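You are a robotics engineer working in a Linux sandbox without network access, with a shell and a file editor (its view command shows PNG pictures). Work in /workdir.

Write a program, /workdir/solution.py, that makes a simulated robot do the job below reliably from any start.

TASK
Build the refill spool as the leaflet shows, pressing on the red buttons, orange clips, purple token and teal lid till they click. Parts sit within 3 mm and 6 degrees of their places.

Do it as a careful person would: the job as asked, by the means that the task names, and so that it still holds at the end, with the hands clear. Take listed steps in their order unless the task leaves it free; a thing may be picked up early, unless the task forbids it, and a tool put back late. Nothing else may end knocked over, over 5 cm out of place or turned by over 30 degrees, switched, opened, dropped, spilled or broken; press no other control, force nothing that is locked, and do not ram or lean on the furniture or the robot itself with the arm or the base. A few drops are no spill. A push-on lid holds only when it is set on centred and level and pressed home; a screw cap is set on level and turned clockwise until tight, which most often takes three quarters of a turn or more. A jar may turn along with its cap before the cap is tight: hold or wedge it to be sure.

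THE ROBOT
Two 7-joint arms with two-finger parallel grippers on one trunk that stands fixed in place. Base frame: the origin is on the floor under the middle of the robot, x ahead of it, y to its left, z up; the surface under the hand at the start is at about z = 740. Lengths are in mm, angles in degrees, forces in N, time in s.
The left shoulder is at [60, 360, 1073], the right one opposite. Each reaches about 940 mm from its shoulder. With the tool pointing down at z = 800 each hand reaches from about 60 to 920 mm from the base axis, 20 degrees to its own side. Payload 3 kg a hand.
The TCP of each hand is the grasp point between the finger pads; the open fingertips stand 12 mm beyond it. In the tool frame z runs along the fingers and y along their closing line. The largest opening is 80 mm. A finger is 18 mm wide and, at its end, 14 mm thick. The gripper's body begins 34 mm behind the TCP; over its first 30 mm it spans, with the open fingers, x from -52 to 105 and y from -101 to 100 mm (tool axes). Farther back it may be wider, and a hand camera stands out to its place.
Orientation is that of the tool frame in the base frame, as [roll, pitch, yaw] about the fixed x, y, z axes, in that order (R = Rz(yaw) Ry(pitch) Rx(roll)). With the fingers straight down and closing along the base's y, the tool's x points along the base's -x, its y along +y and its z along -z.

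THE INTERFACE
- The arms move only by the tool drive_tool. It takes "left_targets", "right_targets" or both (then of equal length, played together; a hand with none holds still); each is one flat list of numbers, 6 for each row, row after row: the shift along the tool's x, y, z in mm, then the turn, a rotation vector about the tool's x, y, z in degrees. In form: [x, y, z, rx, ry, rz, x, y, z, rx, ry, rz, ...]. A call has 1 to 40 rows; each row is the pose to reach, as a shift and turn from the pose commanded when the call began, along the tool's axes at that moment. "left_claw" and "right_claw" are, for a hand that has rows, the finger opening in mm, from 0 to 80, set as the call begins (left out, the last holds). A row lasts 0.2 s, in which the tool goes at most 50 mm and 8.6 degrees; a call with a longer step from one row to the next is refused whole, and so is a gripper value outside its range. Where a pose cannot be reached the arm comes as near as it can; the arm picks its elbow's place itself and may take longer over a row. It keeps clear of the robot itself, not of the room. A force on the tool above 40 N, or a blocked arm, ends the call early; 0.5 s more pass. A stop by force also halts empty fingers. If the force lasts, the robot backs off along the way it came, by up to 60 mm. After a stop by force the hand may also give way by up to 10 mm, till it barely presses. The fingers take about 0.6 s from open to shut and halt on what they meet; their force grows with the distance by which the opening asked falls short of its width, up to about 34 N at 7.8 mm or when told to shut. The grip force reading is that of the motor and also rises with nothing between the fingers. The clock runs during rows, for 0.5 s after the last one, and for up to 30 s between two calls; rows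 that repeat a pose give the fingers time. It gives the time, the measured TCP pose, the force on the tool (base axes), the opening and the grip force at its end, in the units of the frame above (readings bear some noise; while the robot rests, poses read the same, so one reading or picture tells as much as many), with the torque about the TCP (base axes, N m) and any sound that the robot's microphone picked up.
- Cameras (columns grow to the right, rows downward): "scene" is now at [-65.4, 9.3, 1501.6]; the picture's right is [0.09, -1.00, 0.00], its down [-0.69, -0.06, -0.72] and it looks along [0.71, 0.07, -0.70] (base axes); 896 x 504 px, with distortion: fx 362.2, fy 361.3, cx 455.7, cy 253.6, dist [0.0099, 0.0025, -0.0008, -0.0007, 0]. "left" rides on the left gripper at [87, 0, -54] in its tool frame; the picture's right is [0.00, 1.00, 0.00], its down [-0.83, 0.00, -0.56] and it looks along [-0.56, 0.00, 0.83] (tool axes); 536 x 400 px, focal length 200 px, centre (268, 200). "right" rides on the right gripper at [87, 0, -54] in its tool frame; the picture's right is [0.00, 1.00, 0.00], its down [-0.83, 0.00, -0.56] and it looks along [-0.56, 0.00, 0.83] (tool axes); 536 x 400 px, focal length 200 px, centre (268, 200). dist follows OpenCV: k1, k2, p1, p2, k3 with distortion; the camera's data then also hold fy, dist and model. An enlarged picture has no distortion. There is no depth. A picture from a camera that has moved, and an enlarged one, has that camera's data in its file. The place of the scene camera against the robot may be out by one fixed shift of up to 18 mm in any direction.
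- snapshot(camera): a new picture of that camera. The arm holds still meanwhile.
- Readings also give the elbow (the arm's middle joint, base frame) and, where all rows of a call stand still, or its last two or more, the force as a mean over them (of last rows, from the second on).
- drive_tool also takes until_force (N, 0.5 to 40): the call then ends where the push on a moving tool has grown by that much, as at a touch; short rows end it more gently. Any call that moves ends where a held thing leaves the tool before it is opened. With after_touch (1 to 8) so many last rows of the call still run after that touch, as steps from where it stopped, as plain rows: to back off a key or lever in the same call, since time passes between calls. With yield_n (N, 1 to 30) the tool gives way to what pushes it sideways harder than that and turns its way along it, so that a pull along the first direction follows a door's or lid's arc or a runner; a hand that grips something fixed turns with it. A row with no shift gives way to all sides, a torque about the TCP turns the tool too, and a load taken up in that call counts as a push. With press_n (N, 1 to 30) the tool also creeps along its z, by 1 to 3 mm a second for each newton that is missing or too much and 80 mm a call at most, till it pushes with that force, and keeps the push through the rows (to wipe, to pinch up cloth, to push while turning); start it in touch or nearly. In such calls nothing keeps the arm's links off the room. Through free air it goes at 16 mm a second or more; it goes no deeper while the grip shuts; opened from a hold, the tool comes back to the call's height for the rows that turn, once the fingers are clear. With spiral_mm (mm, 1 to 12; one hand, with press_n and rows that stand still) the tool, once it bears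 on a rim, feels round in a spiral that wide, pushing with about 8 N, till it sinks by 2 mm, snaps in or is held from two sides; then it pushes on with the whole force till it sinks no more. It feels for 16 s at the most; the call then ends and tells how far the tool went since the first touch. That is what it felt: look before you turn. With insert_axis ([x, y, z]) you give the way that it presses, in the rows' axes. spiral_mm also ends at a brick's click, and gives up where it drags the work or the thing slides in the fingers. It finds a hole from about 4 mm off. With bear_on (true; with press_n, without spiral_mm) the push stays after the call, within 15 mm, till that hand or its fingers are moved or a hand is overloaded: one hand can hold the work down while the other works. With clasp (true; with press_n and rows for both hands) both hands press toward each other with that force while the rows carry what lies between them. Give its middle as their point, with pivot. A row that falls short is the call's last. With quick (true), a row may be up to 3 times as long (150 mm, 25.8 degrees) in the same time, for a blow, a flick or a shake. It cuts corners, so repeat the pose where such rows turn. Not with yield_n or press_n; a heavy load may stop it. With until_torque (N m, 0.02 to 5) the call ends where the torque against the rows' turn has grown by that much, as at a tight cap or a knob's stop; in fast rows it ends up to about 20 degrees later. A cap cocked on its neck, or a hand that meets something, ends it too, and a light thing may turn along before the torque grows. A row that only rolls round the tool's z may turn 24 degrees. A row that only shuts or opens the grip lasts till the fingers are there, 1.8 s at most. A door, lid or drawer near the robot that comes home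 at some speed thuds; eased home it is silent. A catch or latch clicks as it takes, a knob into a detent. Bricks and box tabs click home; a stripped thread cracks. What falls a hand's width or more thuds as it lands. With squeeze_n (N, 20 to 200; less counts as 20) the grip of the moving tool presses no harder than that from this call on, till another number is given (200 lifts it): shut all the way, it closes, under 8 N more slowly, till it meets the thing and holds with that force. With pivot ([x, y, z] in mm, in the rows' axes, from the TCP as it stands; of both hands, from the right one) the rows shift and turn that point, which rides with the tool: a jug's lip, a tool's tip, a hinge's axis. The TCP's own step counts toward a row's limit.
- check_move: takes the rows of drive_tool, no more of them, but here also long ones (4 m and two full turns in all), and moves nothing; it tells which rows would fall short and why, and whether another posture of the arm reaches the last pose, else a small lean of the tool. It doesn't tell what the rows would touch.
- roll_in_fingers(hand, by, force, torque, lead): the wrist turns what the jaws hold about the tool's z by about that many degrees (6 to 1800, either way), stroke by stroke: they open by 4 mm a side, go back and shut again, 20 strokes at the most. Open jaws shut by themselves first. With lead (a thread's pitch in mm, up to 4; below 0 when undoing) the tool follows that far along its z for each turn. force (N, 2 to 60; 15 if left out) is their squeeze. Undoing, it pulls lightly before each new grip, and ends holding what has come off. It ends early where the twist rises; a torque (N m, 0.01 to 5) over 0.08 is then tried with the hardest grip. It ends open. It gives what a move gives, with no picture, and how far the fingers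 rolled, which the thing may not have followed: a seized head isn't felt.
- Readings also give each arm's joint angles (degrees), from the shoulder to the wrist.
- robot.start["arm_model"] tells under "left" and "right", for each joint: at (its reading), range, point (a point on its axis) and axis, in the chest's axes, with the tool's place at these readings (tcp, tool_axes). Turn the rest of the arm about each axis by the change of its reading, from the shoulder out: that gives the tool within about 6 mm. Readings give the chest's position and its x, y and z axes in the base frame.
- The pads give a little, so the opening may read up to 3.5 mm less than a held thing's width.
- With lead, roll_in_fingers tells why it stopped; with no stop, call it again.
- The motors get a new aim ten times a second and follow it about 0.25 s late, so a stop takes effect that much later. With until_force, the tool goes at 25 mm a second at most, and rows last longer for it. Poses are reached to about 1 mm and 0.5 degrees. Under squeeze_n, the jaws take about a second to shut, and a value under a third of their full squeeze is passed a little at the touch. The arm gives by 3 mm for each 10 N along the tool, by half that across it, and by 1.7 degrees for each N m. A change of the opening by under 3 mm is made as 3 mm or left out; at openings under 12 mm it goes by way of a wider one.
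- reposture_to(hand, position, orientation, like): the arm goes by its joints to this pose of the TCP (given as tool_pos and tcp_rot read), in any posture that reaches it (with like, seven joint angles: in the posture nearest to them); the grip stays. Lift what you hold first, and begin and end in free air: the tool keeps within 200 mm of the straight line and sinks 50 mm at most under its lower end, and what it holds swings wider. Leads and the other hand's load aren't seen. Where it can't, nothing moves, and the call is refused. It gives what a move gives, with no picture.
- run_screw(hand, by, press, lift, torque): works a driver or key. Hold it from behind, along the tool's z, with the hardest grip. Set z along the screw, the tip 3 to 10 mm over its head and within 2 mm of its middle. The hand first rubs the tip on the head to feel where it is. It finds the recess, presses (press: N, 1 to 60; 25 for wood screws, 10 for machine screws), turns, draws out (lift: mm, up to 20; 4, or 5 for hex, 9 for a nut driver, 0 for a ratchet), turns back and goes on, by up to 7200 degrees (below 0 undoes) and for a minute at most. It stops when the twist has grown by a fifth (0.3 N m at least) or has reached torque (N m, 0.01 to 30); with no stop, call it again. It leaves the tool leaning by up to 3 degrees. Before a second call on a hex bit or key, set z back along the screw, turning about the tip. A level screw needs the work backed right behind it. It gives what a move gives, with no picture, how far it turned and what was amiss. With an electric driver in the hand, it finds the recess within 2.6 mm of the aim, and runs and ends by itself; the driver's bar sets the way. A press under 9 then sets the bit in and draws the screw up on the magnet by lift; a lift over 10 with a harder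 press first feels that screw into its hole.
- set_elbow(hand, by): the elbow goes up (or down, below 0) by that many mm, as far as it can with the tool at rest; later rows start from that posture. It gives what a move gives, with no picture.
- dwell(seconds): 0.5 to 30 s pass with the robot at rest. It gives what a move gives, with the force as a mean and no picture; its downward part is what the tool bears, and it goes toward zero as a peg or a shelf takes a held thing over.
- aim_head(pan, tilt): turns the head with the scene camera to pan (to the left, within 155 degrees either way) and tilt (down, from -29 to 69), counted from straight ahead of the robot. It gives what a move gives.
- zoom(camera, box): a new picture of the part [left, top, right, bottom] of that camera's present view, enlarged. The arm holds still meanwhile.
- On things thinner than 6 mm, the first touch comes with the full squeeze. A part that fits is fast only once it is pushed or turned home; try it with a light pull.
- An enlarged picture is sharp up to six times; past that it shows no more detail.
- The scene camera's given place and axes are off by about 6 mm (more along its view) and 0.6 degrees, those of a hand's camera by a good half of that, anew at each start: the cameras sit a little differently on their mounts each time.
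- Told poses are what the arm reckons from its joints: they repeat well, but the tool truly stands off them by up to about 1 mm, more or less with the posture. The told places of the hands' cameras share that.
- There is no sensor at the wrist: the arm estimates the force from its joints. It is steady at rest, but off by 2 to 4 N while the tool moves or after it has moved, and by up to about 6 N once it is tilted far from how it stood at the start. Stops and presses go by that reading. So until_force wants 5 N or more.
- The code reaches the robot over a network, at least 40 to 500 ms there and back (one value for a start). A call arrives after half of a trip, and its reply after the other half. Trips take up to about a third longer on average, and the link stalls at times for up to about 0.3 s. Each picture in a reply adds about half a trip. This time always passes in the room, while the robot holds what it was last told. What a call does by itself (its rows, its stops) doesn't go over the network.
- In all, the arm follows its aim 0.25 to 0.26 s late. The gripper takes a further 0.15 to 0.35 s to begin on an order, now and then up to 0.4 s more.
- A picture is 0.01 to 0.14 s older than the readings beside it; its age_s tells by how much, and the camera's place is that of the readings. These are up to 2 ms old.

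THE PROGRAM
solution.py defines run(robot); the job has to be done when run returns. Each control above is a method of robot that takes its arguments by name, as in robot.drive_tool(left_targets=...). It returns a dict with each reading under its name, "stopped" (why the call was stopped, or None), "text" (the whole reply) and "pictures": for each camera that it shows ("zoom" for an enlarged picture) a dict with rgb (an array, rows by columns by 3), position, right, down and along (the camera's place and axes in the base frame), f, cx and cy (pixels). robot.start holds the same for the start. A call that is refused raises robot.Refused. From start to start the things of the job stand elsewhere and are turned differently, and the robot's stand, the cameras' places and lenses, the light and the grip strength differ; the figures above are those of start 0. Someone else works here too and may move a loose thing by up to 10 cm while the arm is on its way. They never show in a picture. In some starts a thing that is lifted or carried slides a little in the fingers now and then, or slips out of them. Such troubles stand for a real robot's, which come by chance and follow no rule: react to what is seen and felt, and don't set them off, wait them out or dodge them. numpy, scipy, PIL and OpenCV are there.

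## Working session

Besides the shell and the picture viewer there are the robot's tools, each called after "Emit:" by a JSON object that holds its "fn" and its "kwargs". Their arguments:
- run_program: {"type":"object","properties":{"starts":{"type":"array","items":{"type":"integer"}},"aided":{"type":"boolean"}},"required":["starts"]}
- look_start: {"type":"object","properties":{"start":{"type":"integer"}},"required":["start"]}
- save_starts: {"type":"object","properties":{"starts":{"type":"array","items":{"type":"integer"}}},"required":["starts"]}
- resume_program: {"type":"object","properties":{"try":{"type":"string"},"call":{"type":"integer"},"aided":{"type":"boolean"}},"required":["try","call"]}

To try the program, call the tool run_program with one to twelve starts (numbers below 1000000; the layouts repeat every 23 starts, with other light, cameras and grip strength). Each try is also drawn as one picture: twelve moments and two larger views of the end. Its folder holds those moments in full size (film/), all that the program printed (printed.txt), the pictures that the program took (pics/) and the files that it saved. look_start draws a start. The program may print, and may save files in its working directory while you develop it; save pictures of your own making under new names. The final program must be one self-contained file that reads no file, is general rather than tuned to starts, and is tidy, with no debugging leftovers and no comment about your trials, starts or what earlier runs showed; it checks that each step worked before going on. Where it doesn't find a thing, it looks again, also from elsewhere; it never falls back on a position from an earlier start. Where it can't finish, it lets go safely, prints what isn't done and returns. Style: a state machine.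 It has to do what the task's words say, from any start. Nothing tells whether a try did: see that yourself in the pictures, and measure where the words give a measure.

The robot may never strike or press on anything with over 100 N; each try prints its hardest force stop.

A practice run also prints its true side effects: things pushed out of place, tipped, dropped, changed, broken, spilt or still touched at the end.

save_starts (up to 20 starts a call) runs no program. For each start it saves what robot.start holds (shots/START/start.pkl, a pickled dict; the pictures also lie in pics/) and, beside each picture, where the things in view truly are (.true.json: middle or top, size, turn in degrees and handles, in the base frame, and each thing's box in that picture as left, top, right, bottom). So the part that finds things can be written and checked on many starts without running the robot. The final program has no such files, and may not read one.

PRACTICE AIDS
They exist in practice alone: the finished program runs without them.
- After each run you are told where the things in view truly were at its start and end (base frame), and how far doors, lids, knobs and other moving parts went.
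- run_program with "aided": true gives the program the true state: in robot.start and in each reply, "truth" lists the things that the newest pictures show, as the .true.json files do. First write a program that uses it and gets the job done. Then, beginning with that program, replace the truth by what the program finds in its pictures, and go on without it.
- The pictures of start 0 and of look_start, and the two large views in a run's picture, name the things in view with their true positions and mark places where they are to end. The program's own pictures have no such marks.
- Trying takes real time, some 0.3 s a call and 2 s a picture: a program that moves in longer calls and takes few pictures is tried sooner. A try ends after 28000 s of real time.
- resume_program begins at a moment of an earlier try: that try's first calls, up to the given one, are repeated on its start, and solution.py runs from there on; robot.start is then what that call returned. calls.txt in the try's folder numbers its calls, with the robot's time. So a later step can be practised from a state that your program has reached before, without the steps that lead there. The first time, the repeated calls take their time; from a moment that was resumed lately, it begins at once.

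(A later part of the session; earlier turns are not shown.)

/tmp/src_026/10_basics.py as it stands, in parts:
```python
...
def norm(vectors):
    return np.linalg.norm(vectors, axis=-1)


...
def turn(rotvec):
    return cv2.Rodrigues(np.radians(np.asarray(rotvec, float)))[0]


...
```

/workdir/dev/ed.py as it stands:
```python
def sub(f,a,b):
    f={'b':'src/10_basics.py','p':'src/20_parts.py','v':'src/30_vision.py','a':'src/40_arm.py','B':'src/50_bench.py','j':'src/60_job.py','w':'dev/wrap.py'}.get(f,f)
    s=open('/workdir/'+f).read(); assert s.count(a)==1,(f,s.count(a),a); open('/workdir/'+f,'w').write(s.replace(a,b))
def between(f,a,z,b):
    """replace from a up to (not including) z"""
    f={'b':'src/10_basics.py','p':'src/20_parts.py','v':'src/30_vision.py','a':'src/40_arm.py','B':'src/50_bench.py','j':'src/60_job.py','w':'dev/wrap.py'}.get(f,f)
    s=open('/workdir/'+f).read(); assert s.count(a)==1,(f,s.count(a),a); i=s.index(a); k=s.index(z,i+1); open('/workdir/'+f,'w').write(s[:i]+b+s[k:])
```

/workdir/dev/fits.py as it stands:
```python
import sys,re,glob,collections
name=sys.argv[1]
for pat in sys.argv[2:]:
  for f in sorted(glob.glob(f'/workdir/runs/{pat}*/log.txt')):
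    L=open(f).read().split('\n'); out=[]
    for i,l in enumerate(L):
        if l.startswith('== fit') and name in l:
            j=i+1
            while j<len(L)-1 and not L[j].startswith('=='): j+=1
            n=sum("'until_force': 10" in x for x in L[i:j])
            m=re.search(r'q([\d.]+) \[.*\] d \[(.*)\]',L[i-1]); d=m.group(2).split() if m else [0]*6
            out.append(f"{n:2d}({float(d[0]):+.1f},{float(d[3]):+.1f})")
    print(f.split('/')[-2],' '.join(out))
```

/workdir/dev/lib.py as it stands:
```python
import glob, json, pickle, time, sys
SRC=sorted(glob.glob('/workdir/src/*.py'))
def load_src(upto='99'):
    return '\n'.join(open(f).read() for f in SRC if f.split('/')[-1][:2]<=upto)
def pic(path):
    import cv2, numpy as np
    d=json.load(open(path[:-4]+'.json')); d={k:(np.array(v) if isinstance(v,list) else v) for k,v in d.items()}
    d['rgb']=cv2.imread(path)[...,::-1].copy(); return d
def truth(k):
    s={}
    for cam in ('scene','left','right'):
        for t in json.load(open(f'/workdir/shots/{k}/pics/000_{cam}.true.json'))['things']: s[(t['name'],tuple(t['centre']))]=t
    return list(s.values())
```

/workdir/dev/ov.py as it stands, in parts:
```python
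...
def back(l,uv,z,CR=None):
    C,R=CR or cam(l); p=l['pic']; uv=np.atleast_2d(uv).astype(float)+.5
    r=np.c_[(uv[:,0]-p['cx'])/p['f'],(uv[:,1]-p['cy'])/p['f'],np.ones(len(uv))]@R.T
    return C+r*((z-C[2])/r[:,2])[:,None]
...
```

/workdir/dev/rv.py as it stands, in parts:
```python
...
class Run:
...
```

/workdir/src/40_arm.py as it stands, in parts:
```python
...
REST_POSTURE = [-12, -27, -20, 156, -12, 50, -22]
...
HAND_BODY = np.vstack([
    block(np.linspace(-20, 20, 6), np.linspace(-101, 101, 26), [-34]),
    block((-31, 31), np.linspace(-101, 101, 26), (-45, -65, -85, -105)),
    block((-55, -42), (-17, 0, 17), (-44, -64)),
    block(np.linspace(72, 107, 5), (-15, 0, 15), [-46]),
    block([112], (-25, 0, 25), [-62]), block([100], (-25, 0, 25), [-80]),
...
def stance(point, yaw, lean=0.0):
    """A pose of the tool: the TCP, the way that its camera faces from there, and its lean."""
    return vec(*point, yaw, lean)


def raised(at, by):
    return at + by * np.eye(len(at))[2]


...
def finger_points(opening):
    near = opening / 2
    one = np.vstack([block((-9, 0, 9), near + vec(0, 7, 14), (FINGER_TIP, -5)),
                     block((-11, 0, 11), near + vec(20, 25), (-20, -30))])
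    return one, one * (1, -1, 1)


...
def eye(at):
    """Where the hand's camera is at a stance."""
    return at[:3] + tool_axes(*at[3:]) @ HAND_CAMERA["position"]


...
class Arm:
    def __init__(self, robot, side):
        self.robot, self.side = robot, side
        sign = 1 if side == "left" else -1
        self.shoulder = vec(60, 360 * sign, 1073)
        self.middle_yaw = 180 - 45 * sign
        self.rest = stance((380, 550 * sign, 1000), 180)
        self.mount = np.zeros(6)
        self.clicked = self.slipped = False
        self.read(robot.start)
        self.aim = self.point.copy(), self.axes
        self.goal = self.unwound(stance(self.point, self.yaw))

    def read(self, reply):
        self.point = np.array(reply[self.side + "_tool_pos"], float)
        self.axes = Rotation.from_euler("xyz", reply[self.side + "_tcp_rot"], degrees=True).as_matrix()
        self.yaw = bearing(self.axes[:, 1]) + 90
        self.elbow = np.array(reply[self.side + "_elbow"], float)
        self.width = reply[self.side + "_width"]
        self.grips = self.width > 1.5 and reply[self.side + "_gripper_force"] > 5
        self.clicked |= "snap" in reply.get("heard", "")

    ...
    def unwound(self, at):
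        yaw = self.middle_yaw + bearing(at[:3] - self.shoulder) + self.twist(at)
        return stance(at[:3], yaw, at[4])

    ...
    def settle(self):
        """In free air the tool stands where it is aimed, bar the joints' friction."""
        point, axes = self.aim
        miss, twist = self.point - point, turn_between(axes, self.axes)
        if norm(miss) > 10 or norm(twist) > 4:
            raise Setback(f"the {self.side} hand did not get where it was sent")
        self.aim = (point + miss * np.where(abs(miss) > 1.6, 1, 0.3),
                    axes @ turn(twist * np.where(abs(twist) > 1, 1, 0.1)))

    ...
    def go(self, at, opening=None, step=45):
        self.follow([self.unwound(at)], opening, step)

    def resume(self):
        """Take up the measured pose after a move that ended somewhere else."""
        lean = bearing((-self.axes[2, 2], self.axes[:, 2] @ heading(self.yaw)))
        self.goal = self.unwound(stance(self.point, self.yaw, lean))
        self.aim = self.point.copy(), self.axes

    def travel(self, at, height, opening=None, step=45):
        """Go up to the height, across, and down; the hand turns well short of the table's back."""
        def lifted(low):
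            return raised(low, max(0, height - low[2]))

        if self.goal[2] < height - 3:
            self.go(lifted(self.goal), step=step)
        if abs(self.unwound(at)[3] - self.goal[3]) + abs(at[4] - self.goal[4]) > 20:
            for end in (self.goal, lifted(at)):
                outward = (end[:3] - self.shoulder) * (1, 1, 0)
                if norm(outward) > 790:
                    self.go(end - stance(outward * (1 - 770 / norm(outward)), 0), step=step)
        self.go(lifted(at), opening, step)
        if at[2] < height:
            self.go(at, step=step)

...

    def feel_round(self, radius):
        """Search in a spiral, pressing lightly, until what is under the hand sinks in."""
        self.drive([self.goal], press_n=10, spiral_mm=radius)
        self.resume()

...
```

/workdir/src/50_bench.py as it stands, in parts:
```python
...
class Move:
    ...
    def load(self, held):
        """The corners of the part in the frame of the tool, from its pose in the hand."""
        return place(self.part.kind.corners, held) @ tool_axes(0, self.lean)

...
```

```bash
cd /workdir && python3 - <<'E'
exec(open('dev/rv.py').read())
R=Run('029_start95')
for i in range(214,233):
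    n,a,r=R.rec[i]
    if n=='zoom': continue
    print(i,n,r.get('right_joint angles'),r.get('right_elbow'),r.get('right_tcp_rot'),r.get('stopped'))
print(R.rec[229][2].get('text'))
print(R.rec[232][2].get('text'))
import pickle
s=pickle.load(open(glob.glob('shots/*/start.pkl')[0],'rb'))
print(s['arm_model']['right'])
E
```

```text
216 drive_tool [11.0, 40.7, -0.7, 93.4, -76.2, 5.7, -97.2] [324.0, -310.1, 1258.9] [-179.7, -44.8, 1.7] None
217 drive_tool [4.7, 62.7, 15.3, 60.0, -55.8, 20.0, -128.6] [374.1, -312.0, 1146.9] [-179.8, -45.0, 1.8] None
219 drive_tool [8.4, 82.5, 11.4, 42.0, -55.7, 16.4, -127.9] [377.8, -296.9, 1034.1] [-179.8, -45.0, 1.8] None
221 drive_tool [9.0, 88.1, 12.6, 35.0, -53.6, 17.5, -131.4] [372.0, -292.0, 1003.0] [-179.8, -45.0, 1.8] None
222 drive_tool [9.0, 88.7, 12.9, 34.0, -53.3, 17.8, -132.0] [371.0, -292.1, 1000.0] [-179.8, -45.1, 1.8] None
223 drive_tool [8.5, 84.2, 11.8, 39.8, -54.8, 16.8, -129.2] [375.7, -294.9, 1025.0] [-179.8, -45.1, 1.7] None
224 drive_tool [-20.9, 61.8, 13.1, 72.2, -139.8, -5.1, -59.8] [361.8, -454.9, 1152.1] [-179.8, -45.1, 1.7] None
225 drive_tool [-22.1, 64.0, 15.0, 71.1, -141.1, -4.0, -60.4] [363.9, -459.9, 1140.0] [-179.7, -45.2, 1.7] None
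226 drive_tool [-22.1, 64.1, 15.1, 71.1, -141.2, -3.9, -60.4] [363.9, -459.9, 1140.0] [-179.7, -45.2, 1.7] None
227 drive_tool [-19.6, 58.4, 10.9, 73.9, -137.6, -6.8, -59.7] [359.0, -450.0, 1169.1] [-179.7, -45.2, 1.7] None
228 drive_tool [-9.0, 48.9, -4.6, 75.5, -130.6, -16.6, -55.6] [346.9, -412.2, 1218.9] [-179.7, -45.1, 1.7] None
229 drive_tool [27.5, 49.1, -44.0, 80.9, -163.9, -32.8, 32.2] [333.0, -282.0, 1234.9] [-180.0, -34.5, -40.7] None
230 dwell [27.5, 49.2, -44.0, 80.8, -164.0, -32.8, 32.2] [333.0, -282.1, 1234.0] [179.8, -34.5, -40.5] None
231 dwell [27.5, 49.2, -44.0, 80.8, -164.0, -32.8, 32.2] [333.0, -282.1, 1234.0] [179.9, -34.5, -40.6] None
232 drive_tool [28.1, 48.9, -44.5, 81.4, -164.0, -32.9, 32.7] [332.0, -281.0, 1236.0] [179.9, -34.5, -41.1] None
t: 441.2
left_tool_pos: [379.7, 549.2, 999.9]
left_tcp_rot: [179.8, 0.1, 179.8]
left_contact_force: [-0.9, 0.7, 0.1]
left_ft_torque: [-0.05, -0.06, 0.08]
left_width: 80.0
left_gripper_force: 0.0
left_joint angles: [-11.7, -27.1, -19.4, 156.0, -11.5, 50.1, -21.9]
left_elbow: [-19.1, 372.1, 1390.0]
right_tool_pos: [710.4, -450.8, 916.1]
right_tcp_rot: [-180.0, -34.5, -40.7]
right_contact_force: [-0.4, -1.7, 1.2]
right_ft_torque: [0.03, 0.05, 0.19]
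right_width: 68.1
right_gripper_force: 0.1
right_joint angles: [27.5, 49.1, -44.0, 80.9, -163.9, -32.8, 32.2]
right_elbow: [333.0, -282.0, 1234.9]
right hand out of reach, approached as far as the arm can: row 7 (row 7: joint 5, 6 at its end (1 is at the shoulder); short by 13.0 mm and 5.0 degrees)
right joints allow a turn about the tool's z of: [90.0, -240.0]
chest position: [0.0, -0.0, 1073.1]
chest axes: [[1.0, 0.0001, 0.0], [-0.0001, 1.0, 0.0001], [0.0, -0.0001, 1.0]]
head pan, tilt: [4.7, 43.2]
t: 444.7
left_tool_pos: [379.6, 549.5, 999.7]
left_tcp_rot: [179.8, 0.1, 179.9]
left_contact_force: [-0.9, 0.9, -0.1]
left_ft_torque: [-0.07, -0.06, 0.08]
left_width: 80.0
left_gripper_force: 0.1
left_joint angles: [-11.8, -27.1, -19.5, 156.0, -11.5, 50.1, -21.9]
left_elbow: [-19.1, 372.1, 1390.0]
right_tool_pos: [707.8, -450.9, 917.7]
right_tcp_rot: [179.9, -34.5, -41.1]
right_contact_force: [-0.1, -1.7, 1.0]
right_ft_torque: [0.01, 0.05, 0.15]
right_width: 68.1
right_gripper_force: 0.0
right_joint angles: [28.1, 48.9, -44.5, 81.4, -164.0, -32.9, 32.7]
right_elbow: [332.0, -281.0, 1236.0]
right hand out of reach, approached as far as the arm can: row 1 (row 1: joint 5, 6 at its end (1 is at the shoulder); short by 6.0 mm and 3.0 degrees)
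right joints allow a turn about the tool's z of: [90.0, -240.0]
chest position: [0.0, 0.1, 1073.1]
chest axes: [[1.0, 0.0, 0.0], [0.0, 1.0, 0.0], [0.0, 0.0, 1.0]]
head pan, tilt: [4.7, 43.2]
{'at': [8.52, 10.77, 4.65, 108.42, -1.01, 60.84, 13.61], 'range': [[-164.0, 164.0], [-99.0, 99.0], [-164.0, 164.0], [6.0, 174.0], [-164.0, 164.0], [-33.0, 179.0], [-209.0, 119.0]], 'point': [[60.0, -360.0, 0.0], [60.0, -360.0, 0.0], [118.4, -351.3, 310.4], [197.3, -332.7, 295.1], [562.7, -245.9, 180.1], [562.7, -245.9, 180.1], [648.2, -225.3, 73.1]], 'axis': [[0.0, 0.0, 1.0], [-0.1482, 0.989, 0.0], [0.1848, 0.0277, 0.9824], [-0.2264, 0.9739, 0.0151], [0.849, 0.2049, -0.4871], [-0.2348, 0.972, -0.0003], [0.0002, -0.0002, -1.0]], 'slides': [False, False, False, False, False, False, False], 'tcp': [648.3, -225.3, -26.9], 'tool_axes': [[-1.0, 0.0005, -0.0002], [0.0005, 1.0, -0.0002], [0.0002, -0.0002, -1.0]]}
```

```bash
cd /workdir && cat dev/build.py dev/ed.py; python3 - <<'E'
exec(open('dev/rv.py').read())
for d,rng in (('029_start96',range(247,262)),('029_start76',range(0,293))):
    R=Run(d); print(d)
    for i in rng:
        n,a,r=R.rec[i]
        if n=='zoom': continue
        j=r.get('right_joint angles')
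        if j and (abs(j[4])>30 or j[5]<25): print(i,n,j,r.get('right_tool_pos'),r.get('right_tcp_rot'),r.get('stopped'))
E
```

```text
"""python3 dev/build.py [clean | dev [run_dir call]]"""
exec(open('/workdir/dev/lib.py').read())
src=''.join(open(f).read() for f in SRC)
if sys.argv[1:2]!=['clean']:
    blob=None
    if len(sys.argv)>3:
        d=pickle.load(open(f'{sys.argv[2]}/state_{sys.argv[3]}.pkl','rb'))[1]
        whole=pickle.load(open('/workdir/shots/%s/start.pkl'%sys.argv[4],'rb'))['pictures']['scene'] if len(sys.argv)>4 else pickle.load(open('/workdir/shots/%d/start.pkl'%int(sys.argv[2].split('start')[1].split('_')[0]),'rb'))['pictures']['scene']
        blob=pickle.dumps((d,{k:v for k,v in whole.items() if k!='rgb'},int(sys.argv[3])))
    src+=open('/workdir/dev/wrap.py').read()+f'\n_RESUME = {blob!r}\n'
import os
if os.environ.get('X'): src+=open(os.environ['X']).read()
open('/workdir/solution.py','w').write(src)
compile(src,'solution.py','exec'); print('built',len(src.split('\n')),'lines')
def sub(f,a,b):
    f={'b':'src/10_basics.py','p':'src/20_parts.py','v':'src/30_vision.py','a':'src/40_arm.py','B':'src/50_bench.py','j':'src/60_job.py','w':'dev/wrap.py'}.get(f,f)
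    s=open('/workdir/'+f).read(); assert s.count(a)==1,(f,s.count(a),a); open('/workdir/'+f,'w').write(s.replace(a,b))
def between(f,a,z,b):
    """replace from a up to (not including) z"""
    f={'b':'src/10_basics.py','p':'src/20_parts.py','v':'src/30_vision.py','a':'src/40_arm.py','B':'src/50_bench.py','j':'src/60_job.py','w':'dev/wrap.py'}.get(f,f)
    s=open('/workdir/'+f).read(); assert s.count(a)==1,(f,s.count(a),a); i=s.index(a); k=s.index(z,i+1); open('/workdir/'+f,'w').write(s[:i]+b+s[k:])
029_start96
248 drive_tool [15.5, 40.5, -0.4, 93.2, -77.5, 9.3, -93.0] [788.0, -108.1, 911.6] [-179.8, -45.1, 1.9] None
249 drive_tool [10.4, 62.8, 13.8, 58.6, -56.9, 22.7, -123.6] [895.8, -70.7, 911.7] [-179.8, -45.0, 1.9] None
251 drive_tool [13.2, 82.5, 10.4, 41.2, -56.8, 18.8, -123.4] [896.5, -72.7, 780.4] [-179.9, -45.0, 2.5] None
253 drive_tool [13.8, 87.6, 11.1, 34.9, -55.2, 19.6, -126.1] [896.2, -72.9, 761.7] [-179.8, -45.0, 2.5] None
254 drive_tool [13.8, 87.6, 11.1, 34.9, -55.2, 19.6, -126.0] [896.2, -72.8, 761.9] [-179.9, -45.0, 2.5] None
255 drive_tool [13.4, 83.2, 10.2, 40.4, -56.5, 18.8, -123.6] [896.0, -72.5, 777.2] [-179.9, -45.0, 2.5] None
256 drive_tool [21.6, 59.0, -17.3, 76.5, -115.7, -3.6, -46.7] [795.9, -179.7, 777.2] [179.9, -45.0, 2.4] None
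257 drive_tool [19.9, 60.5, -14.6, 75.2, -118.6, -2.1, -45.3] [795.5, -180.0, 762.3] [-180.0, -45.0, 2.3] None
258 drive_tool [19.8, 60.5, -14.5, 75.1, -118.7, -2.1, -45.2] [795.5, -180.0, 762.3] [-180.0, -45.0, 2.3] None
259 drive_tool [24.0, 56.5, -21.0, 78.7, -111.3, -6.0, -49.5] [795.8, -179.9, 802.3] [-180.0, -45.0, 2.3] None
260 drive_tool [43.8, 60.4, -53.8, 77.0, -102.7, -25.8, -37.4] [795.3, -179.8, 890.5] [179.8, -45.1, 2.1] None
261 drive_tool [45.8, 56.1, -46.3, 72.9, -163.7, -33.0, 37.2] [735.7, -232.9, 907.2] [-180.0, -38.7, -23.5] None
029_start76
46 drive_tool [12.4, 40.2, 0.8, 97.1, -48.8, 3.9, -128.6] [795.1, -131.5, 911.4] [-179.9, -40.1, 9.0] None
47 drive_tool [9.0, 45.3, 6.2, 88.9, -45.7, 8.2, -134.4] [825.5, -121.9, 911.4] [-179.9, -40.1, 9.5] None
49 drive_tool [16.8, 61.5, -5.6, 79.2, -49.6, -0.8, -123.4] [825.3, -121.5, 780.6] [-179.9, -40.0, 9.0] None
51 drive_tool [17.5, 64.4, -6.8, 77.0, -49.5, -1.7, -122.3] [825.6, -121.7, 761.5] [-179.9, -40.0, 9.0] None
52 drive_tool [17.6, 64.4, -6.9, 77.0, -49.5, -1.6, -122.2] [825.8, -121.8, 761.6] [-179.9, -40.0, 8.9] None
53 drive_tool [16.9, 62.2, -5.8, 78.6, -49.8, -0.8, -123.0] [825.5, -121.6, 775.9] [-179.9, -40.0, 9.0] None
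54 drive_tool [0.5, 81.4, 19.9, 44.6, -40.6, 17.8, -157.9] [928.2, -191.2, 790.4] [179.9, -40.1, 9.3] None
55 drive_tool [1.1, 84.7, 20.2, 40.7, -39.9, 18.3, -159.3] [928.4, -190.9, 776.5] [179.8, -40.1, 9.3] None
56 drive_tool [2.3, 89.2, 21.2, 34.5, -38.4, 19.5, -162.0] [928.6, -190.7, 761.5] [-180.0, -40.1, 9.2] None
57 drive_tool [2.3, 89.2, 21.2, 34.5, -38.4, 19.5, -162.0] [928.6, -190.7, 761.6] [-180.0, -40.1, 9.2] None
58 drive_tool [0.1, 79.5, 19.8, 46.7, -40.7, 17.7, -157.4] [928.5, -190.9, 801.0] [-180.0, -40.1, 9.2] None
59 drive_tool [-2.6, 66.9, 21.7, 57.3, -40.7, 20.7, -156.4] [929.2, -190.9, 890.7] [-180.0, -40.1, 9.2] None
60 drive_tool [0.2, 43.5, 6.7, 96.0, -50.8, 1.1, -135.4] [816.0, -213.4, 890.6] [-180.0, -40.1, 9.2] None
252 drive_tool [-1.5, 41.2, 9.3, 97.3, -47.8, 3.0, -139.2] [815.4, -212.2, 911.1] [179.9, -39.9, 9.5] None
253 drive_tool [-2.6, 64.4, 21.8, 58.7, -39.0, 22.1, -157.7] [928.4, -189.9, 910.7] [179.8, -39.7, 9.5] None
255 drive_tool [1.6, 83.5, 18.9, 41.8, -38.9, 18.2, -158.7] [928.1, -189.3, 780.2] [179.8, -39.9, 9.1] None
257 drive_tool [3.1, 89.7, 20.2, 33.2, -36.9, 20.2, -162.4] [928.7, -189.2, 760.6] [179.8, -39.8, 9.1] None
258 drive_tool [3.0, 89.5, 20.3, 33.6, -36.8, 19.9, -162.2] [929.0, -189.3, 761.4] [-179.9, -39.9, 8.8] None
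259 drive_tool [1.1, 81.6, 19.1, 43.9, -38.9, 18.0, -158.3] [929.0, -189.7, 790.7] [-179.8, -40.0, 8.7] None
260 drive_tool [47.7, 79.4, -2.0, 42.6, -43.5, 32.7, -109.4] [675.2, 254.4, 777.1] [179.8, -40.1, 9.4] None
261 drive_tool [47.6, 83.0, -1.9, 38.3, -42.9, 33.2, -110.1] [675.5, 253.6, 761.4] [179.8, -40.1, 9.4] None
262 drive_tool [47.6, 83.0, -1.9, 38.3, -42.9, 33.2, -110.1] [675.6, 253.7, 761.6] [179.8, -40.1, 9.4] None
263 drive_tool [47.6, 74.7, -1.9, 47.6, -44.0, 32.4, -109.1] [675.8, 253.6, 801.5] [179.8, -40.1, 9.4] None
264 drive_tool [47.0, 62.8, 0.1, 56.6, -43.5, 35.2, -111.7] [675.5, 253.9, 890.5] [179.8, -40.1, 9.4] None
265 drive_tool [53.2, 42.5, -9.5, 92.1, -53.7, 21.5, -94.7] [605.0, 183.7, 890.1] [-179.8, -40.0, 9.2] None
```

```bash
cd /workdir && python3 - <<'E'
import pickle,glob,numpy as np
rows=[]
for d in sorted(glob.glob('runs/02[0-8]_*')):
    try: f=open(d+'/rec.pkl','rb')
    except: continue
    J={'left':[],'right':[]}
    while True:
        try: n,a,r=pickle.load(f)
        except Exception: break
        for s in J:
            if s+'_joint angles' in r: J[s].append(r[s+'_joint angles'])
    for s in J:
        j=np.array(J[s])
        if len(j) and (abs(j[:,4]).max()>60 or j[:,5].min()<12): print(d,s,j.min(0),j.max(0))
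E
python3 dev/fits.py stave 029
```

```text
runs/020_start11 left [ -44.1  -34.1  -43.4   39.1  -48.    -2.1 -188.7] [ 38.1  82.8  34.7 156.4  18.   64.3  69.9]
runs/020_start23 right [ -18.3  -30.1  -33.    47.9  -67.9   17.2 -140.4] [ 33.7  76.8  14.3 156.1  12.1  70.8  68.4]
runs/020_start24 right [ -21.3  -30.9  -36.4   49.5  -35.8    3.7 -159. ] [ 38.4  78.2  18.2 156.   12.4  71.4  67.5]
runs/020_start26 right [ -19.3  -29.5  -31.7   45.9  -41.5    9.5 -143.4] [ 28.5  79.2  16.6 156.5   9.5  72.5  70.2]
runs/020_start28 right [ -14.7  -29.5  -31.4   40.3  -66.7   -0.5 -127.6] [ 39.4  83.6  14.3 155.9  12.1  71.5  68.7]
runs/021_start11 left [ -11.8  -30.   -34.7   38.9  -48.    -2.4 -132.5] [ 34.8  83.    0.4 155.8  14.3  61.  -11.7]
runs/022_start46 left [ -44.7  -27.   -38.1   40.2  -83.5   -3.5 -122.4] [ 29.4  68.1  25.1 156.3  26.4  85.   70. ]
runs/022_start46 right [ -22.6  -32.1  -72.7   53.7  -76.4   15.7 -140.6] [ 64.9  90.2  26.3 156.1  60.3  93.   73. ]
runs/022_start47 left [ -42.8  -27.1  -51.3   60.3  -90.7   20.4 -121.7] [ 27.6  70.3  21.7 156.   25.6 100.7  72.5]
runs/022_start47 right [ -11.7  -30.3  -59.5   69.   -29.2    9.1 -130. ] [ 59.3  66.8  13.1 155.8  59.5  65.2  68.5]
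runs/022_start49 left [ -48.1  -27.6  -29.9   23.5  -95.8    3.4 -126.2] [ 42.6  76.4  24.9 156.1  38.6 110.3  70.7]
runs/022_start49 right [-159.2  -30.4  -47.8   46.5  -86.3   -4.2 -165.2] [ 55.6  80.2  21.5 156.   32.4  95.   72.3]
runs/023_start26 right [ -19.9  -29.5  -30.8   45.9  -40.9    9.4 -144.1] [ 35.7  79.1  16.9 155.9  12.2  71.3  69. ]
runs/023_start29 left [ -38.   -34.   -43.2   41.8  -51.9  -13.2 -167.1] [ 35.6  84.7  28.7 156.1  18.4  70.1  70. ]
runs/024_start31 left [ -82.3  -41.3 -128.1   21.1  -70.1   -3.7 -157.2] [ 97.6  81.5  55.3 156.4  35.8  87.4  73. ]
runs/024_start32 left [ -33.6  -39.2 -132.9   51.5  -50.5    2.8 -181.4] [102.8  82.2  25.9 156.2  61.1  82.5  71.9]
runs/025_start34 left [ -54.9  -38.  -135.9   40.2  -55.3   -0.7 -189.3] [105.7  82.   41.3 156.1  69.   71.4  76.9]
runs/025_start34 right [ -49.5  -39.  -122.    49.2  -71.6   20.7 -164.5] [ 90.5  77.   39.5 156.2  43.   81.1  87.3]
runs/025_start48 right [-156.9  -35.8  -46.7   51.8  -89.6   -5.8 -174.8] [ 37.8  68.4 126.1 156.1  35.   90.   67.4]
runs/025_start50 right [ -65.4  -46.   -66.3   51.4  -71.6  -16.2 -150.9] [ 94.8  76.5  39.8 156.4  53.5  77.1 100.8]
runs/026_start52 left [ -45.1  -42.8  -54.3   41.5  -57.9   -9.5 -169.7] [ 59.1  82.2  34.7 156.5  30.9  66.6  86.8]
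runs/026_start52 right [ -55.5  -30.3  -33.1   51.  -125.4    9.2 -177. ] [ 36.   72.4  39.4 156.4  15.4  72.8  69. ]
runs/026_start53 left [ -44.5  -38.9 -130.7   52.4  -35.2   24.5 -145.2] [100.4  73.9  33.1 156.2  65.1  92.5  81.1]
runs/026_start54 left [ -46.1  -41.8  -54.3   51.2  -71.5   11.9 -187.9] [ 59.7  65.5  24.4 156.4  37.  101.5 119.3]
runs/026_start55 left [ -68.4  -50.   -60.7   66.4 -163.8  -16.9 -183.8] [ 65.   64.7  42.3 156.5  57.6 103.1  73.5]
runs/027_start70 right [ -19.8  -29.7  -32.7   48.5  -36.4    3.5 -158.7] [ 38.4  78.7  16.5 156.1   8.1  71.2  68.8]
runs/027_start72 right [ -20.1  -29.4  -31.3   47.4  -35.5    4.  -165. ] [ 32.8  79.8  18.9 156.    9.3  70.4  68.9]
runs/027_start74 right [ -13.7  -29.3  -31.8   40.5  -65.2   -0.9 -128.6] [ 38.7  83.5  14.6 156.   10.5  71.3  68.8]
runs/027_start75 left [ -42.8  -39.5  -51.8   41.1  -51.6  -13.8 -169.5] [ 41.2  85.   33.  156.2  29.9  71.3  90.4]
runs/027_start78 left [ -39.1  -39.8  -51.7   51.7  -35.9    2.7 -182.9] [ 56.6  75.8  31.  156.1  28.4  76.1  83.9]
runs/027_start80 left [ -43.9  -34.6  -45.2   38.2  -54.4   -0.8 -189.3] [ 37.4  83.1  34.4 156.1  19.8  62.6  70. ]
runs/028_start57 left [ -34.1  -37.3  -48.6   40.   -45.6   -2.5 -189.1] [ 42.8  82.3  24.8 156.1  27.3  65.7  71.6]
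runs/028_start74 right [ -13.8  -29.3  -31.1   40.5  -65.6   -0.8 -128.1] [ 38.4  83.5  14.8 156.    9.7  70.9  69.2]
runs/028_start78 left [ -33.5  -38.9  -50.9   51.7  -35.1    3.2 -181.5] [ 42.3  76.1  26.7 156.1  27.7  62.6  71.6]
runs/028_start92 right [ -18.1  -30.2  -34.4   49.1  -41.7    8.9 -139. ] [ 38.1  74.5  15.7 156.    8.7  71.1  68.6]
runs/028_start93 right [ -49.2  -29.9  -31.9   46.3  -38.2    8.4 -139.3] [ 38.5  78.7  35.9 156.   11.   72.   69.4]
runs/028_start97 right [ -46.2  -29.7  -31.7   39.7  -81.8    6.5 -140.4] [ 39.7  84.3  35.9 156.1  10.2  71.3  69. ]
runs/028_start98 left [ -45.3  -40.9  -52.9   42.1  -52.   -13.4 -169.9] [ 43.5  84.7  35.1 156.1  31.1  67.7  70.7]
029_start76  1(+0.7,+0.0)  1(+0.6,+0.0)  1(+0.4,-0.0)  1(+0.8,+0.0)
029_start95  1(+0.6,+0.1)  1(+0.8,+0.0)  7(+0.4,-0.0)  1(+1.0,-0.0)
029_start96  1(+0.4,-0.2)  1(+0.5,+0.0)  1(+0.5,+0.0)  7(+0.9,+0.0)
```

```bash
cd /workdir && cat dev/wrap.py | head -120; python3 - <<'E'
exec(open('dev/rv.py').read())
s=pickle.load(open('shots/0/start.pkl','rb'))
m=s['arm_model']['right']
def fk(q):
    Rm=np.eye(3); t=np.zeros(3)
    for p,a,q0,qi in zip(m['point'],m['axis'],m['at'],q):
        r=turn(np.array(a)*(qi-q0)); p=np.array(p)
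        t=t+Rm@(p-r@p); Rm=Rm@r
    return Rm@np.array(m['tcp'])+t+(0,0,1073), Rm@np.array(m['tool_axes']).T
pts=np.vstack([HAND_BODY,*finger_points(80)])
for q in ([27.5, 49.1, -44.0, 80.9, -163.9, -32.8, 32.2],[45.8, 56.1, -46.3, 72.9, -163.7, -33.0, 37.2],[43.8, 60.4, -53.8, 77.0, -102.7, -25.8, -37.4],[-9.0, 48.9, -4.6, 75.5, -130.6, -16.6, -55.6],[24.0, 56.5, -21.0, 78.7, -111.3, -6.0, -49.5]):
    print(q)
    for s_ in np.linspace(0,1,6):
        p,Rr=fk(np.array(q)*(1-s_)+np.array(REST_POSTURE)*s_)
        w=pts@Rr.T+p
        print('  ',p.round(),Rr[:,2].round(2),'low',w[:,2].min().round(),'far',w[:,0].max().round(),'y',w[:,1].min().round())
E
```

```text
# ======================= development only =======================
import pickle as _pk, time as _tm, traceback as _tb, sys as _sys
np.set_printoptions(precision=2, suppress=True, linewidth=200)
_LOG = open("log.txt", "w")
def _log(*a):
    print(*a, file=_LOG, flush=True)

def _strip(r):
    r = dict(r)
    if "pictures" in r:
        r["pictures"] = {k: {a: b for a, b in v.items() if a != "rgb"} for k, v in r["pictures"].items()}
    return r

class _Recorder:
    def __init__(s, robot):
        s.robot, s.start, s.Refused, s.n, s.t = robot, robot.start, robot.Refused, 0, 0
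        s.f = open("rec.pkl", "wb"); _pk.dump(("start", {}, _strip(robot.start)), s.f)
        if _RESUME:
            s.n = _pk.loads(_RESUME)[2]
            for _ in range(s.n): _pk.dump(("start", {}, _strip(robot.start)), s.f)
    def __getattr__(s, name):
        def call(**k):
            r = getattr(s.robot, name)(**k); s.n += 1
            _pk.dump((name, k, _strip(r)), s.f); s.f.flush()
            s.t = r.get("t", s.t)
            if name == "zoom": _log(f"    #{s.n} zoom", k["camera"], k["box"])
            else:
                side = "left" if "left_targets" in k or k.get("hand") == "left" else "right"
                extra = [l for l in r["text"].split("\n") if not l.startswith(("t:", "left", "right", "chest", "head", "stops so"))]
                _log(f"    #{s.n} t{s.t:.0f} {side[0]} n{len(k.get(side + '_targets', [])) // 6}", {a: b for a, b in k.items() if "targets" not in a} or "",
                     np.array(r[side + "_tool_pos"]), "yaw%.1f" % r[side + "_tcp_rot"][2], "F", np.array(r[side + "_contact_force"]), "w", r[side + "_width"], "el%.0f" % r[side + "_elbow"][2], " ".join(extra).replace("the force on the tool changed by as much as was asked", "FORCE")[:330])
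            return r
        return call

def _trace(owner, name, show):
    fn = getattr(owner, name) if isinstance(owner, type) else owner[name]
    def wrapped(*a, **k):
        t = _tm.process_time(); r = fn(*a, **k); msg = show(a, r)
        if msg: _log(f"  {name}:", msg, "(%.1fs)" % (_tm.process_time() - t) if _tm.process_time() - t > 1 else "")
        return r
    setattr(owner, name, wrapped) if isinstance(owner, type) else owner.__setitem__(name, wrapped)

def _fmt_move(m):
    return m and f"{m.part.kind.name} {m.part.at[:4]} {m.arm.side} grip({m.grip.yaw},{m.grip.x:.0f},{m.grip.y:.0f}) w{m.grip.width:.0f} lean {m.lean}{m.pitch:+.0f} -> {m.goal[:4]} seat={m.seat is not None} cost {m.cost:.1f}"
_trace(globals(), "orient", lambda a, r: f"{a[1].name} q{r[0]:.2f} {r[1][:4]}")
_trace(globals(), "locate", lambda a, r: _sys._getframe(2).f_code.co_name not in ("orient", "<listcomp>", "<genexpr>") and f"{a[1].name} q{r[0]:.2f} {r[1][:4]} d {(r[1] - a[2])[:4]}")
_trace(globals(), "refine", lambda a, r: _sys._getframe(2).f_code.co_name not in ("orient", "locate", "<genexpr>", "take_stock", "resting_poses") and f"{a[1].name} q{r[0]:.2f} {r[1]} d {(r[1] - a[2])}")
_trace(globals(), "calibrate", lambda a, r: f"{r[0]} q{r[1]:.2f} {[p.at[:4] for p in dict.fromkeys(p for _, p in a[0])]}")
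_trace(Bench, "take_stock", lambda a, r: " ".join(f"{p.kind.name.split()[-1][:4]}({p.at[0]:.0f},{p.at[1]:.0f},{p.at[3]:.0f})" for p in a[0].loose))
_trace(Bench, "best_site", lambda a, r: f"{r[:4]}")
_trace(Bench, "map_table", lambda a, r: f"{len(a[0].others)} tops {np.unique(a[0].others[:, 3] - a[0].table)}")
_trace(Job, "plan", lambda a, r: f"{r} {_fmt_move(a[0].move)}")
_quality = Match.quality
def _q(m, at):
    q = _quality(m, at)
    if "check_hold" in (_sys._getframe(1).f_code.co_name, _sys._getframe(2).f_code.co_name) and _sys._getframe(1).f_code.co_name != "refine": _log(f"  stayed: q{q:.2f}")
    return q
Match.quality = _q
_trace(Job, "measure_stave", lambda a, r: f"{a[0].held[:4]}")
_trace(Job, "fit", lambda a, r: f"proud {a[0].proud:.1f}")
_trace(Bench, "leads", lambda a, r: f"{np.round(r).tolist()}")
_trace(Bench, "vantages", lambda a, r: f"{r[0].side} {np.round(r[1]).tolist()}")
_trace(Bench, "recognise", lambda a, r: f"at {a[2]} -> " + (f"{r.at} tilt {r.tilt():.0f} mid {r.middle()} q {[round(Match(v, r.kind, r.at, 2).quality(r.at), 2) for v in a[1]]} proud {a[0].seat_of(r)[1]:.1f}" if r else "None"))
_trace(Bench, "route", lambda a, r: f"lift {(r[::3, 2] + a[2][2] - a[0].table).round()} len {norm(np.diff(r[:, :2], axis=0)).sum():.0f} of {norm((r[-1] - r[0])[:2]):.0f}")
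_trace(Job, "feel_table", lambda a, r: f"{a[0].bench.table:.2f}")
def _state(name):
    fn = getattr(Job, name)
    def wrapped(job):
        _log(f"== {name} #{job.robot.n} t{job.robot.t:.0f} {job.move.part.kind.name if job.move else ''}")
        if name in ("survey", "pick", "fit", "search"):
            _pk.dump((name, _freeze(job)), open(f"state_{job.robot.n}.pkl", "wb"))
        try: return fn(job)
        except Setback as e:
            _log("  SETBACK", e); raise
        except Exception:
            _log("  SETBACK EXC", _tb.format_exc()); raise
    setattr(Job, name, wrapped)
def _freeze(job):
    b = job.bench; P = lambda ps: [(p.kind.name, p.at) for p in ps]
    return dict(table=b.table, border=b.border, others=b.others, base=b.base.at, loose=P(b.loose), fitted=P(b.fitted), seats=P(b.seats), scene=job.scene_mount, site=job.site,
                missing=P([b.missing] if b.missing else []), arms=[(a.mount, a.aim, a.goal) for a in job.arms])
def _thaw(job, d):
    K = {k.name: k for k in LARGEST_FIRST}; P = lambda ps: [Part(K[n], at) for n, at in ps]; b = job.bench
    b.table, b.border, b.others, b.base = d["table"], d["border"], d["others"], Part(BASE, d["base"])
    b.loose, b.fitted, b.seats = P(d["loose"]), P(d["fitted"]), P(d["seats"]); job.scene_mount, job.site = d["scene"], d["site"]
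    b.missing = (P(d.get("missing", [])) + [None])[0]
    for p in b.fitted + b.seats: p.at[2] = dict(LEAFLET)[p.kind][0][2]
    for a, (m, aim, goal) in zip(job.arms, d["arms"]): a.mount, a.aim, a.goal = m, aim, goal
for _s in State:
    if _s is not State.DONE: _state(_s.name.lower())

def run(robot):
    job = Job(_Recorder(robot))
    try:
        if _RESUME:
            d, whole, _ = _pk.loads(_RESUME)
            job.robot.start = dict(robot.start, pictures={"scene": dict(whole, rgb=np.empty((504, 896, 3)))})
            _thaw(job, d); job.measure = lambda: State.SURVEY; job.calibrated = True
        job.run()
    except Exception:
        _log(_tb.format_exc()); print(_tb.format_exc()[-900:])
    print("fitted", len(job.bench.fitted), "of 16")
    _log("END t", job.robot.t, "cpu", _tm.process_time())
[27.5, 49.1, -44.0, 80.9, -163.9, -32.8, 32.2]
   [ 710. -451.  916.] [ 0.43 -0.37 -0.82] low 901.0 far 776.0 y -527.0
   [ 732. -462.  964.] [ 0.66 -0.23 -0.72] low 922.0 far 787.0 y -557.0
   [ 720. -531. 1039.] [ 0.71 -0.4  -0.58] low 975.0 far 765.0 y -612.0
   [ 635. -612. 1071.] [ 0.49 -0.57 -0.66] low 1018.0 far 680.0 y -663.0
   [ 504. -629. 1045.] [ 0.19 -0.44 -0.88] low 1009.0 far 552.0 y -706.0
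   [ 377. -554.  999.] [ 0.   -0.01 -1.  ] low 987.0 far 432.0 y -655.0
[45.8, 56.1, -46.3, 72.9, -163.7, -33.0, 37.2]
   [ 736. -233.  907.] [ 0.57 -0.25 -0.78] low 892.0 far 792.0 y -324.0
   [ 765. -294.  958.] [ 0.72 -0.09 -0.69] low 916.0 far 808.0 y -393.0
   [ 763. -415. 1038.] [ 0.78 -0.29 -0.56] low 972.0 far 806.0 y -506.0
   [ 677. -551. 1074.] [ 0.56 -0.53 -0.64] low 1018.0 far 719.0 y -610.0
   [ 526. -609. 1048.] [ 0.21 -0.44 -0.87] low 1011.0 far 573.0 y -685.0
   [ 377. -554.  999.] [ 0.   -0.01 -1.  ] low 987.0 far 432.0 y -655.0
[43.8, 60.4, -53.8, 77.0, -102.7, -25.8, -37.4]
   [ 795. -180.  891.] [ 0.71  0.02 -0.71] low 876.0 far 839.0 y -284.0
   [ 826. -341.  986.] [ 0.8  -0.19 -0.57] low 946.0 far 865.0 y -427.0
   [ 770. -502. 1039.] [ 0.66 -0.45 -0.6 ] low 982.0 far 824.0 y -578.0
   [ 650. -601. 1046.] [ 0.4  -0.51 -0.77] low 1001.0 far 715.0 y -662.0
   [ 508. -613. 1026.] [ 0.15 -0.32 -0.93] low 995.0 far 562.0 y -698.0
   [ 377. -554.  999.] [ 0.   -0.01 -1.  ] low 987.0 far 432.0 y -655.0
[-9.0, 48.9, -4.6, 75.5, -130.6, -16.6, -55.6]
   [ 810. -419.  890.] [ 0.71  0.03 -0.71] low 875.0 far 854.0 y -524.0
   [ 809. -481.  991.] [ 0.78 -0.21 -0.59] low 962.0 far 846.0 y -572.0
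   [ 750. -564. 1062.] [ 0.66 -0.47 -0.58] low 1014.0 far 804.0 y -634.0
   [ 638. -626. 1082.] [ 0.41 -0.57 -0.71] low 1036.0 far 709.0 y -686.0
   [ 500. -628. 1052.] [ 0.15 -0.41 -0.9 ] low 1017.0 far 563.0 y -703.0
   [ 377. -554.  999.] [ 0.   -0.01 -1.  ] low 987.0 far 432.0 y -655.0
[24.0, 56.5, -21.0, 78.7, -111.3, -6.0, -49.5]
   [ 796. -181.  802.] [ 0.71  0.03 -0.71] low 787.0 far 840.0 y -286.0
   [ 817. -318.  919.] [ 0.74 -0.23 -0.63] low 888.0 far 857.0 y -406.0
   [ 762. -462. 1000.] [ 0.59 -0.47 -0.66] low 957.0 far 825.0 y -535.0
   [ 646. -565. 1033.] [ 0.34 -0.52 -0.78] low 991.0 far 724.0 y -629.0
   [ 504. -597. 1027.] [ 0.1  -0.35 -0.93] low 996.0 far 569.0 y -678.0
   [ 377. -554.  999.] [ 0.   -0.01 -1.  ] low 987.0 far 432.0 y -655.0
```

```bash
cd /workdir && python3 - <<'E'
exec(open('dev/ed.py').read())
sub('a','''        self.clicked = self.slipped = False
        self.read(robot.start)''','''        self.clicked = self.slipped = self.stuck = False
        self.read(robot.start)''')
sub('a','''        self.elbow = np.array(reply[self.side + "_elbow"], float)
''','''        self.elbow = np.array(reply[self.side + "_elbow"], float)
        self.flipped = abs(reply[self.side + "_joint angles"][4]) > 100
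''')
sub('a','''        if norm(miss) > 10 or norm(twist) > 4:
            raise''','''        self.stuck = norm(miss) > 10 or norm(twist) > 4
        if self.stuck:
            raise''')
between('a','    def travel(self, at, height','    def feel_round','''    def rise_to(self, height, step=45):
        if self.goal[2] < height - 3:
            self.go(raised(self.goal, height - self.goal[2]), step=step)

    def travel(self, at, height, opening=None, step=45):
        """Go up to the height, across, and down; the hand turns well short of the table's back."""
        over = raised(at, max(0, height - at[2]))
        self.rise_to(height, step)
        if abs(self.unwound(at)[3] - self.goal[3]) + abs(at[4] - self.goal[4]) > 20:
            for end in (self.goal, over):
                outward = (end[:3] - self.shoulder) * (1, 1, 0)
                if norm(outward) > 790:
                    self.go(stance(end[:3] - outward * (1 - 770 / norm(outward)), end[3]), step=step)
        self.go(over, opening, step)
        if at[2] < height:
            self.go(at, step=step)

    def park(self, height):
        """Go out of the scene camera's view, by the joints if they have got into a bad posture."""
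        if norm((self.goal - self.rest)[:3]) > 5 and not (self.stuck or self.flipped):
            self.travel(self.rest, height)
        if self.stuck or self.flipped or abs(self.elbow[1] - self.shoulder[1]) > 35:
            with suppress(Setback):
                self.rise_to(height)
            self.read(self.robot.reposture_to(hand=self.side, position=self.rest[:3].tolist(),
                                              orientation=[180, 0, 180], like=REST_POSTURE))
            self.resume()
            self.stuck = False

''')
E
grep -n "travel(" src/*.py; grep -n "step=\|step)" src/40_arm.py src/60_job.py; W=200 P="measure_stave" dev/sb.sh 029_start95 1 3;  W=200 P="measure_stave" dev/sb.sh 029_start96 1 3
```

```text
src/40_arm.py:176:    def travel(self, at, height, opening=None, step=45):
src/40_arm.py:192:            self.travel(self.rest, height)
src/60_job.py:57:    def travel(self, arm, at, opening=None):
src/60_job.py:58:        arm.travel(at, self.bench.table + HEADROOM, opening)
src/60_job.py:83:        self.travel(arm, arm.drawn_in(looking_at(part.at[:3], yaw, height)))
src/60_job.py:91:            self.travel(arm, at, 80)
src/60_job.py:244:        self.travel(arm, raised(at, 30), opening=0)
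src/60_job.py:300:            self.travel(arm, raised(at, 40))
src/60_job.py:339:        self.travel(arm, raised(move.stance_at(part.at), 150 if kind.large else 75), move.opening())
src/40_arm.py:149:    def follow(self, stances, opening=None, step=45):
src/40_arm.py:163:    def go(self, at, opening=None, step=45):
src/40_arm.py:164:        self.follow([self.unwound(at)], opening, step)
src/40_arm.py:172:    def rise_to(self, height, step=45):
src/40_arm.py:174:            self.go(raised(self.goal, height - self.goal[2]), step=step)
src/40_arm.py:176:    def travel(self, at, height, opening=None, step=45):
src/40_arm.py:179:        self.rise_to(height, step)
src/40_arm.py:184:                    self.go(stance(end[:3] - outward * (1 - 770 / norm(outward)), end[3]), step=step)
src/40_arm.py:185:        self.go(over, opening, step)
src/40_arm.py:187:            self.go(at, step=step)
src/40_arm.py:219:    def lower(self, z, force=8, step=4):
src/40_arm.py:224:            count = int(np.clip(np.ceil((self.aim[0][2] - z) / step), 1, 40))
src/60_job.py:193:        arm.go(way[0], step=step)
src/60_job.py:194:        arm.follow(way[1:], step=step)
src/60_job.py:196:            arm.go(end, step=step)
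src/60_job.py:203:        arm.go(raised(arm.goal, 40), step=20)
src/60_job.py:245:        if not arm.lower(at[2] - 25, step=2):
src/60_job.py:374:        arm.lower(end[2] - 0.5, step=2)
src/60_job.py:397:            arm.lower(home[2] + kind.release - 3, force=10, step=2)
src/60_job.py:401:                arm.lower(enough - 8, force=22, step=2)     # it has entered, but is a tight fit
src/60_job.py:420:        arm.lower(home[2] - 8, step=2)
src/60_job.py:429:        arm.go(raised(arm.goal, 30), step=20)
 refine: hub stave q0.89 [ 0.65 -0.77 -36.01 87.97 0. -0.47] d [ 0.86 -1.37 0.59 -10.03 0. -0.47] 
 measure_stave: [ 0.05 -0.75 -36.6 87.86] 
 refine: hub stave q0.89 [ 0.62 -0.77 -36.02 87.95 0. -0.47] d [ 0.57 -0.02 0.58 0.08 0. -0.47] 
== fit #84 t170 hub stave
 route: lift [21. 62. 62. 47. 62. 47. 39. 77. 80.] len 451 of 415 
--
 refine: hub stave q0.67 [ 0.99 -0.93 -35.62 86.95 0. -0.07] d [ 1.19 -1.53 0.78 -11.05 0. -0.07] 
 measure_stave: [ 0.34 -0.92 -36.4 86.85] 
 refine: hub stave q0.72 [ 1.12 -0.91 -35.57 86.86 0. -0.11] d [ 0.79 0. 0.83 0. 0. -0.11] 
== fit #108 t215 hub stave
 route: lift [15. 15. 19. 62. 51. 60. 40. 54. 80.] len 374 of 308 
--
 refine: hub stave q0.78 [ 1.19 -0.42 -35.32 -91.37 0. -0.49] d [ 1.37 0.18 0.38 -9.37 0. -0.49] 
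 measure_stave: [ 0.83 -0.42 -35.7 -91.38] 
 refine: hub stave q0.78 [ 1.18 -0.41 -35.33 -91.38 0. -0.51] d [ 0.36 0. 0.37 -0. 0. -0.51] 
== fit #133 t263 hub stave
 route: lift [15. 23. 58. 62. 62. 34. 61. 77. 80.] len 283 of 283 
--
 refine: hub stave q0.83 [ 0.95 -0.43 -35.28 87.47 0. 0.14] d [ 0.98 -1.03 1.02 -10.53 0. 0.14] 
 measure_stave: [ -0.01 -0.44 -36.3 87.47] 
 refine: hub stave q0.82 [ 0.95 -0.43 -35.28 87.46 0. 0.15] d [ 0.96 0.01 1.02 -0.01 0. 0.15] 
== fit #170 t328 hub stave
 route: lift [15. 15. 15. 19. 19. 38. 69. 77. 80.] len 306 of 225 
 refine: hub stave q0.80 [ 0.43 -0.44 -36.3 88.6 0. -0.58] d [ 0.92 -1.04 0.4 -9.4 0. -0.58] 
 measure_stave: [ 0.06 -0.45 -36.7 88.6 ] 
 refine: hub stave q0.79 [ 0.48 -0.36 -36.21 88.35 0. -0.49] d [ 0.42 0.09 0.49 -0.25 0. -0.49] 
== fit #117 t210 hub stave
 route: lift [52. 78. 78. 20. 40. 62. 58. 77. 80.] len 487 of 461 
--
 refine: hub stave q0.89 [ 1.01 -0.44 -35.76 88.33 0. -1.15] d [ 0.96 -1.04 0.54 -9.67 0. -1.15] 
 measure_stave: [ 0.5 -0.44 -36.3 88.3 ] 
 refine: hub stave q0.89 [ 1.02 -0.44 -35.76 88.33 0. -1.16] d [ 0.51 0.01 0.54 0.03 0. -1.16] 
== fit #141 t250 hub stave
 route: lift [15. 15. 15. 15. 15. 23. 62. 77. 80.] len 314 of 274 
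--
 refine: hub stave q0.89 [ 0.45 0.02 -35.88 88.49 0. -0.47] d [ 0.66 -0.58 0.52 -9.51 0. -0.47] 
 measure_stave: [ -0.03 0.01 -36.4 88.47] 
 refine: hub stave q0.89 [ 0.44 0.02 -35.88 88.48 0. -0.47] d [ 0.47 0.01 0.52 0. 0. -0.47] 
== fit #166 t292 hub stave
 route: lift [15. 15. 15. 15. 15. 35. 77. 77. 80.] len 386 of 287 
--
 refine: hub stave q0.74 [ 0.47 -0. -35.86 -91.8 0. 0.29] d [ 0.69 0.6 0.94 -9.8 0. 0.29] 
 measure_stave: [ -0.4 -0.03 -36.8 -91.8 ] 
 refine: hub stave q0.75 [ 0.47 -0. -35.86 -91.8 0. 0.28] d [0.87 0.02 0.94 0.01 0. 0.28] 
== fit #190 t333 hub stave
 route: lift [15. 15. 15. 22. 45. 65. 77. 77. 80.] len 203 of 183 
```

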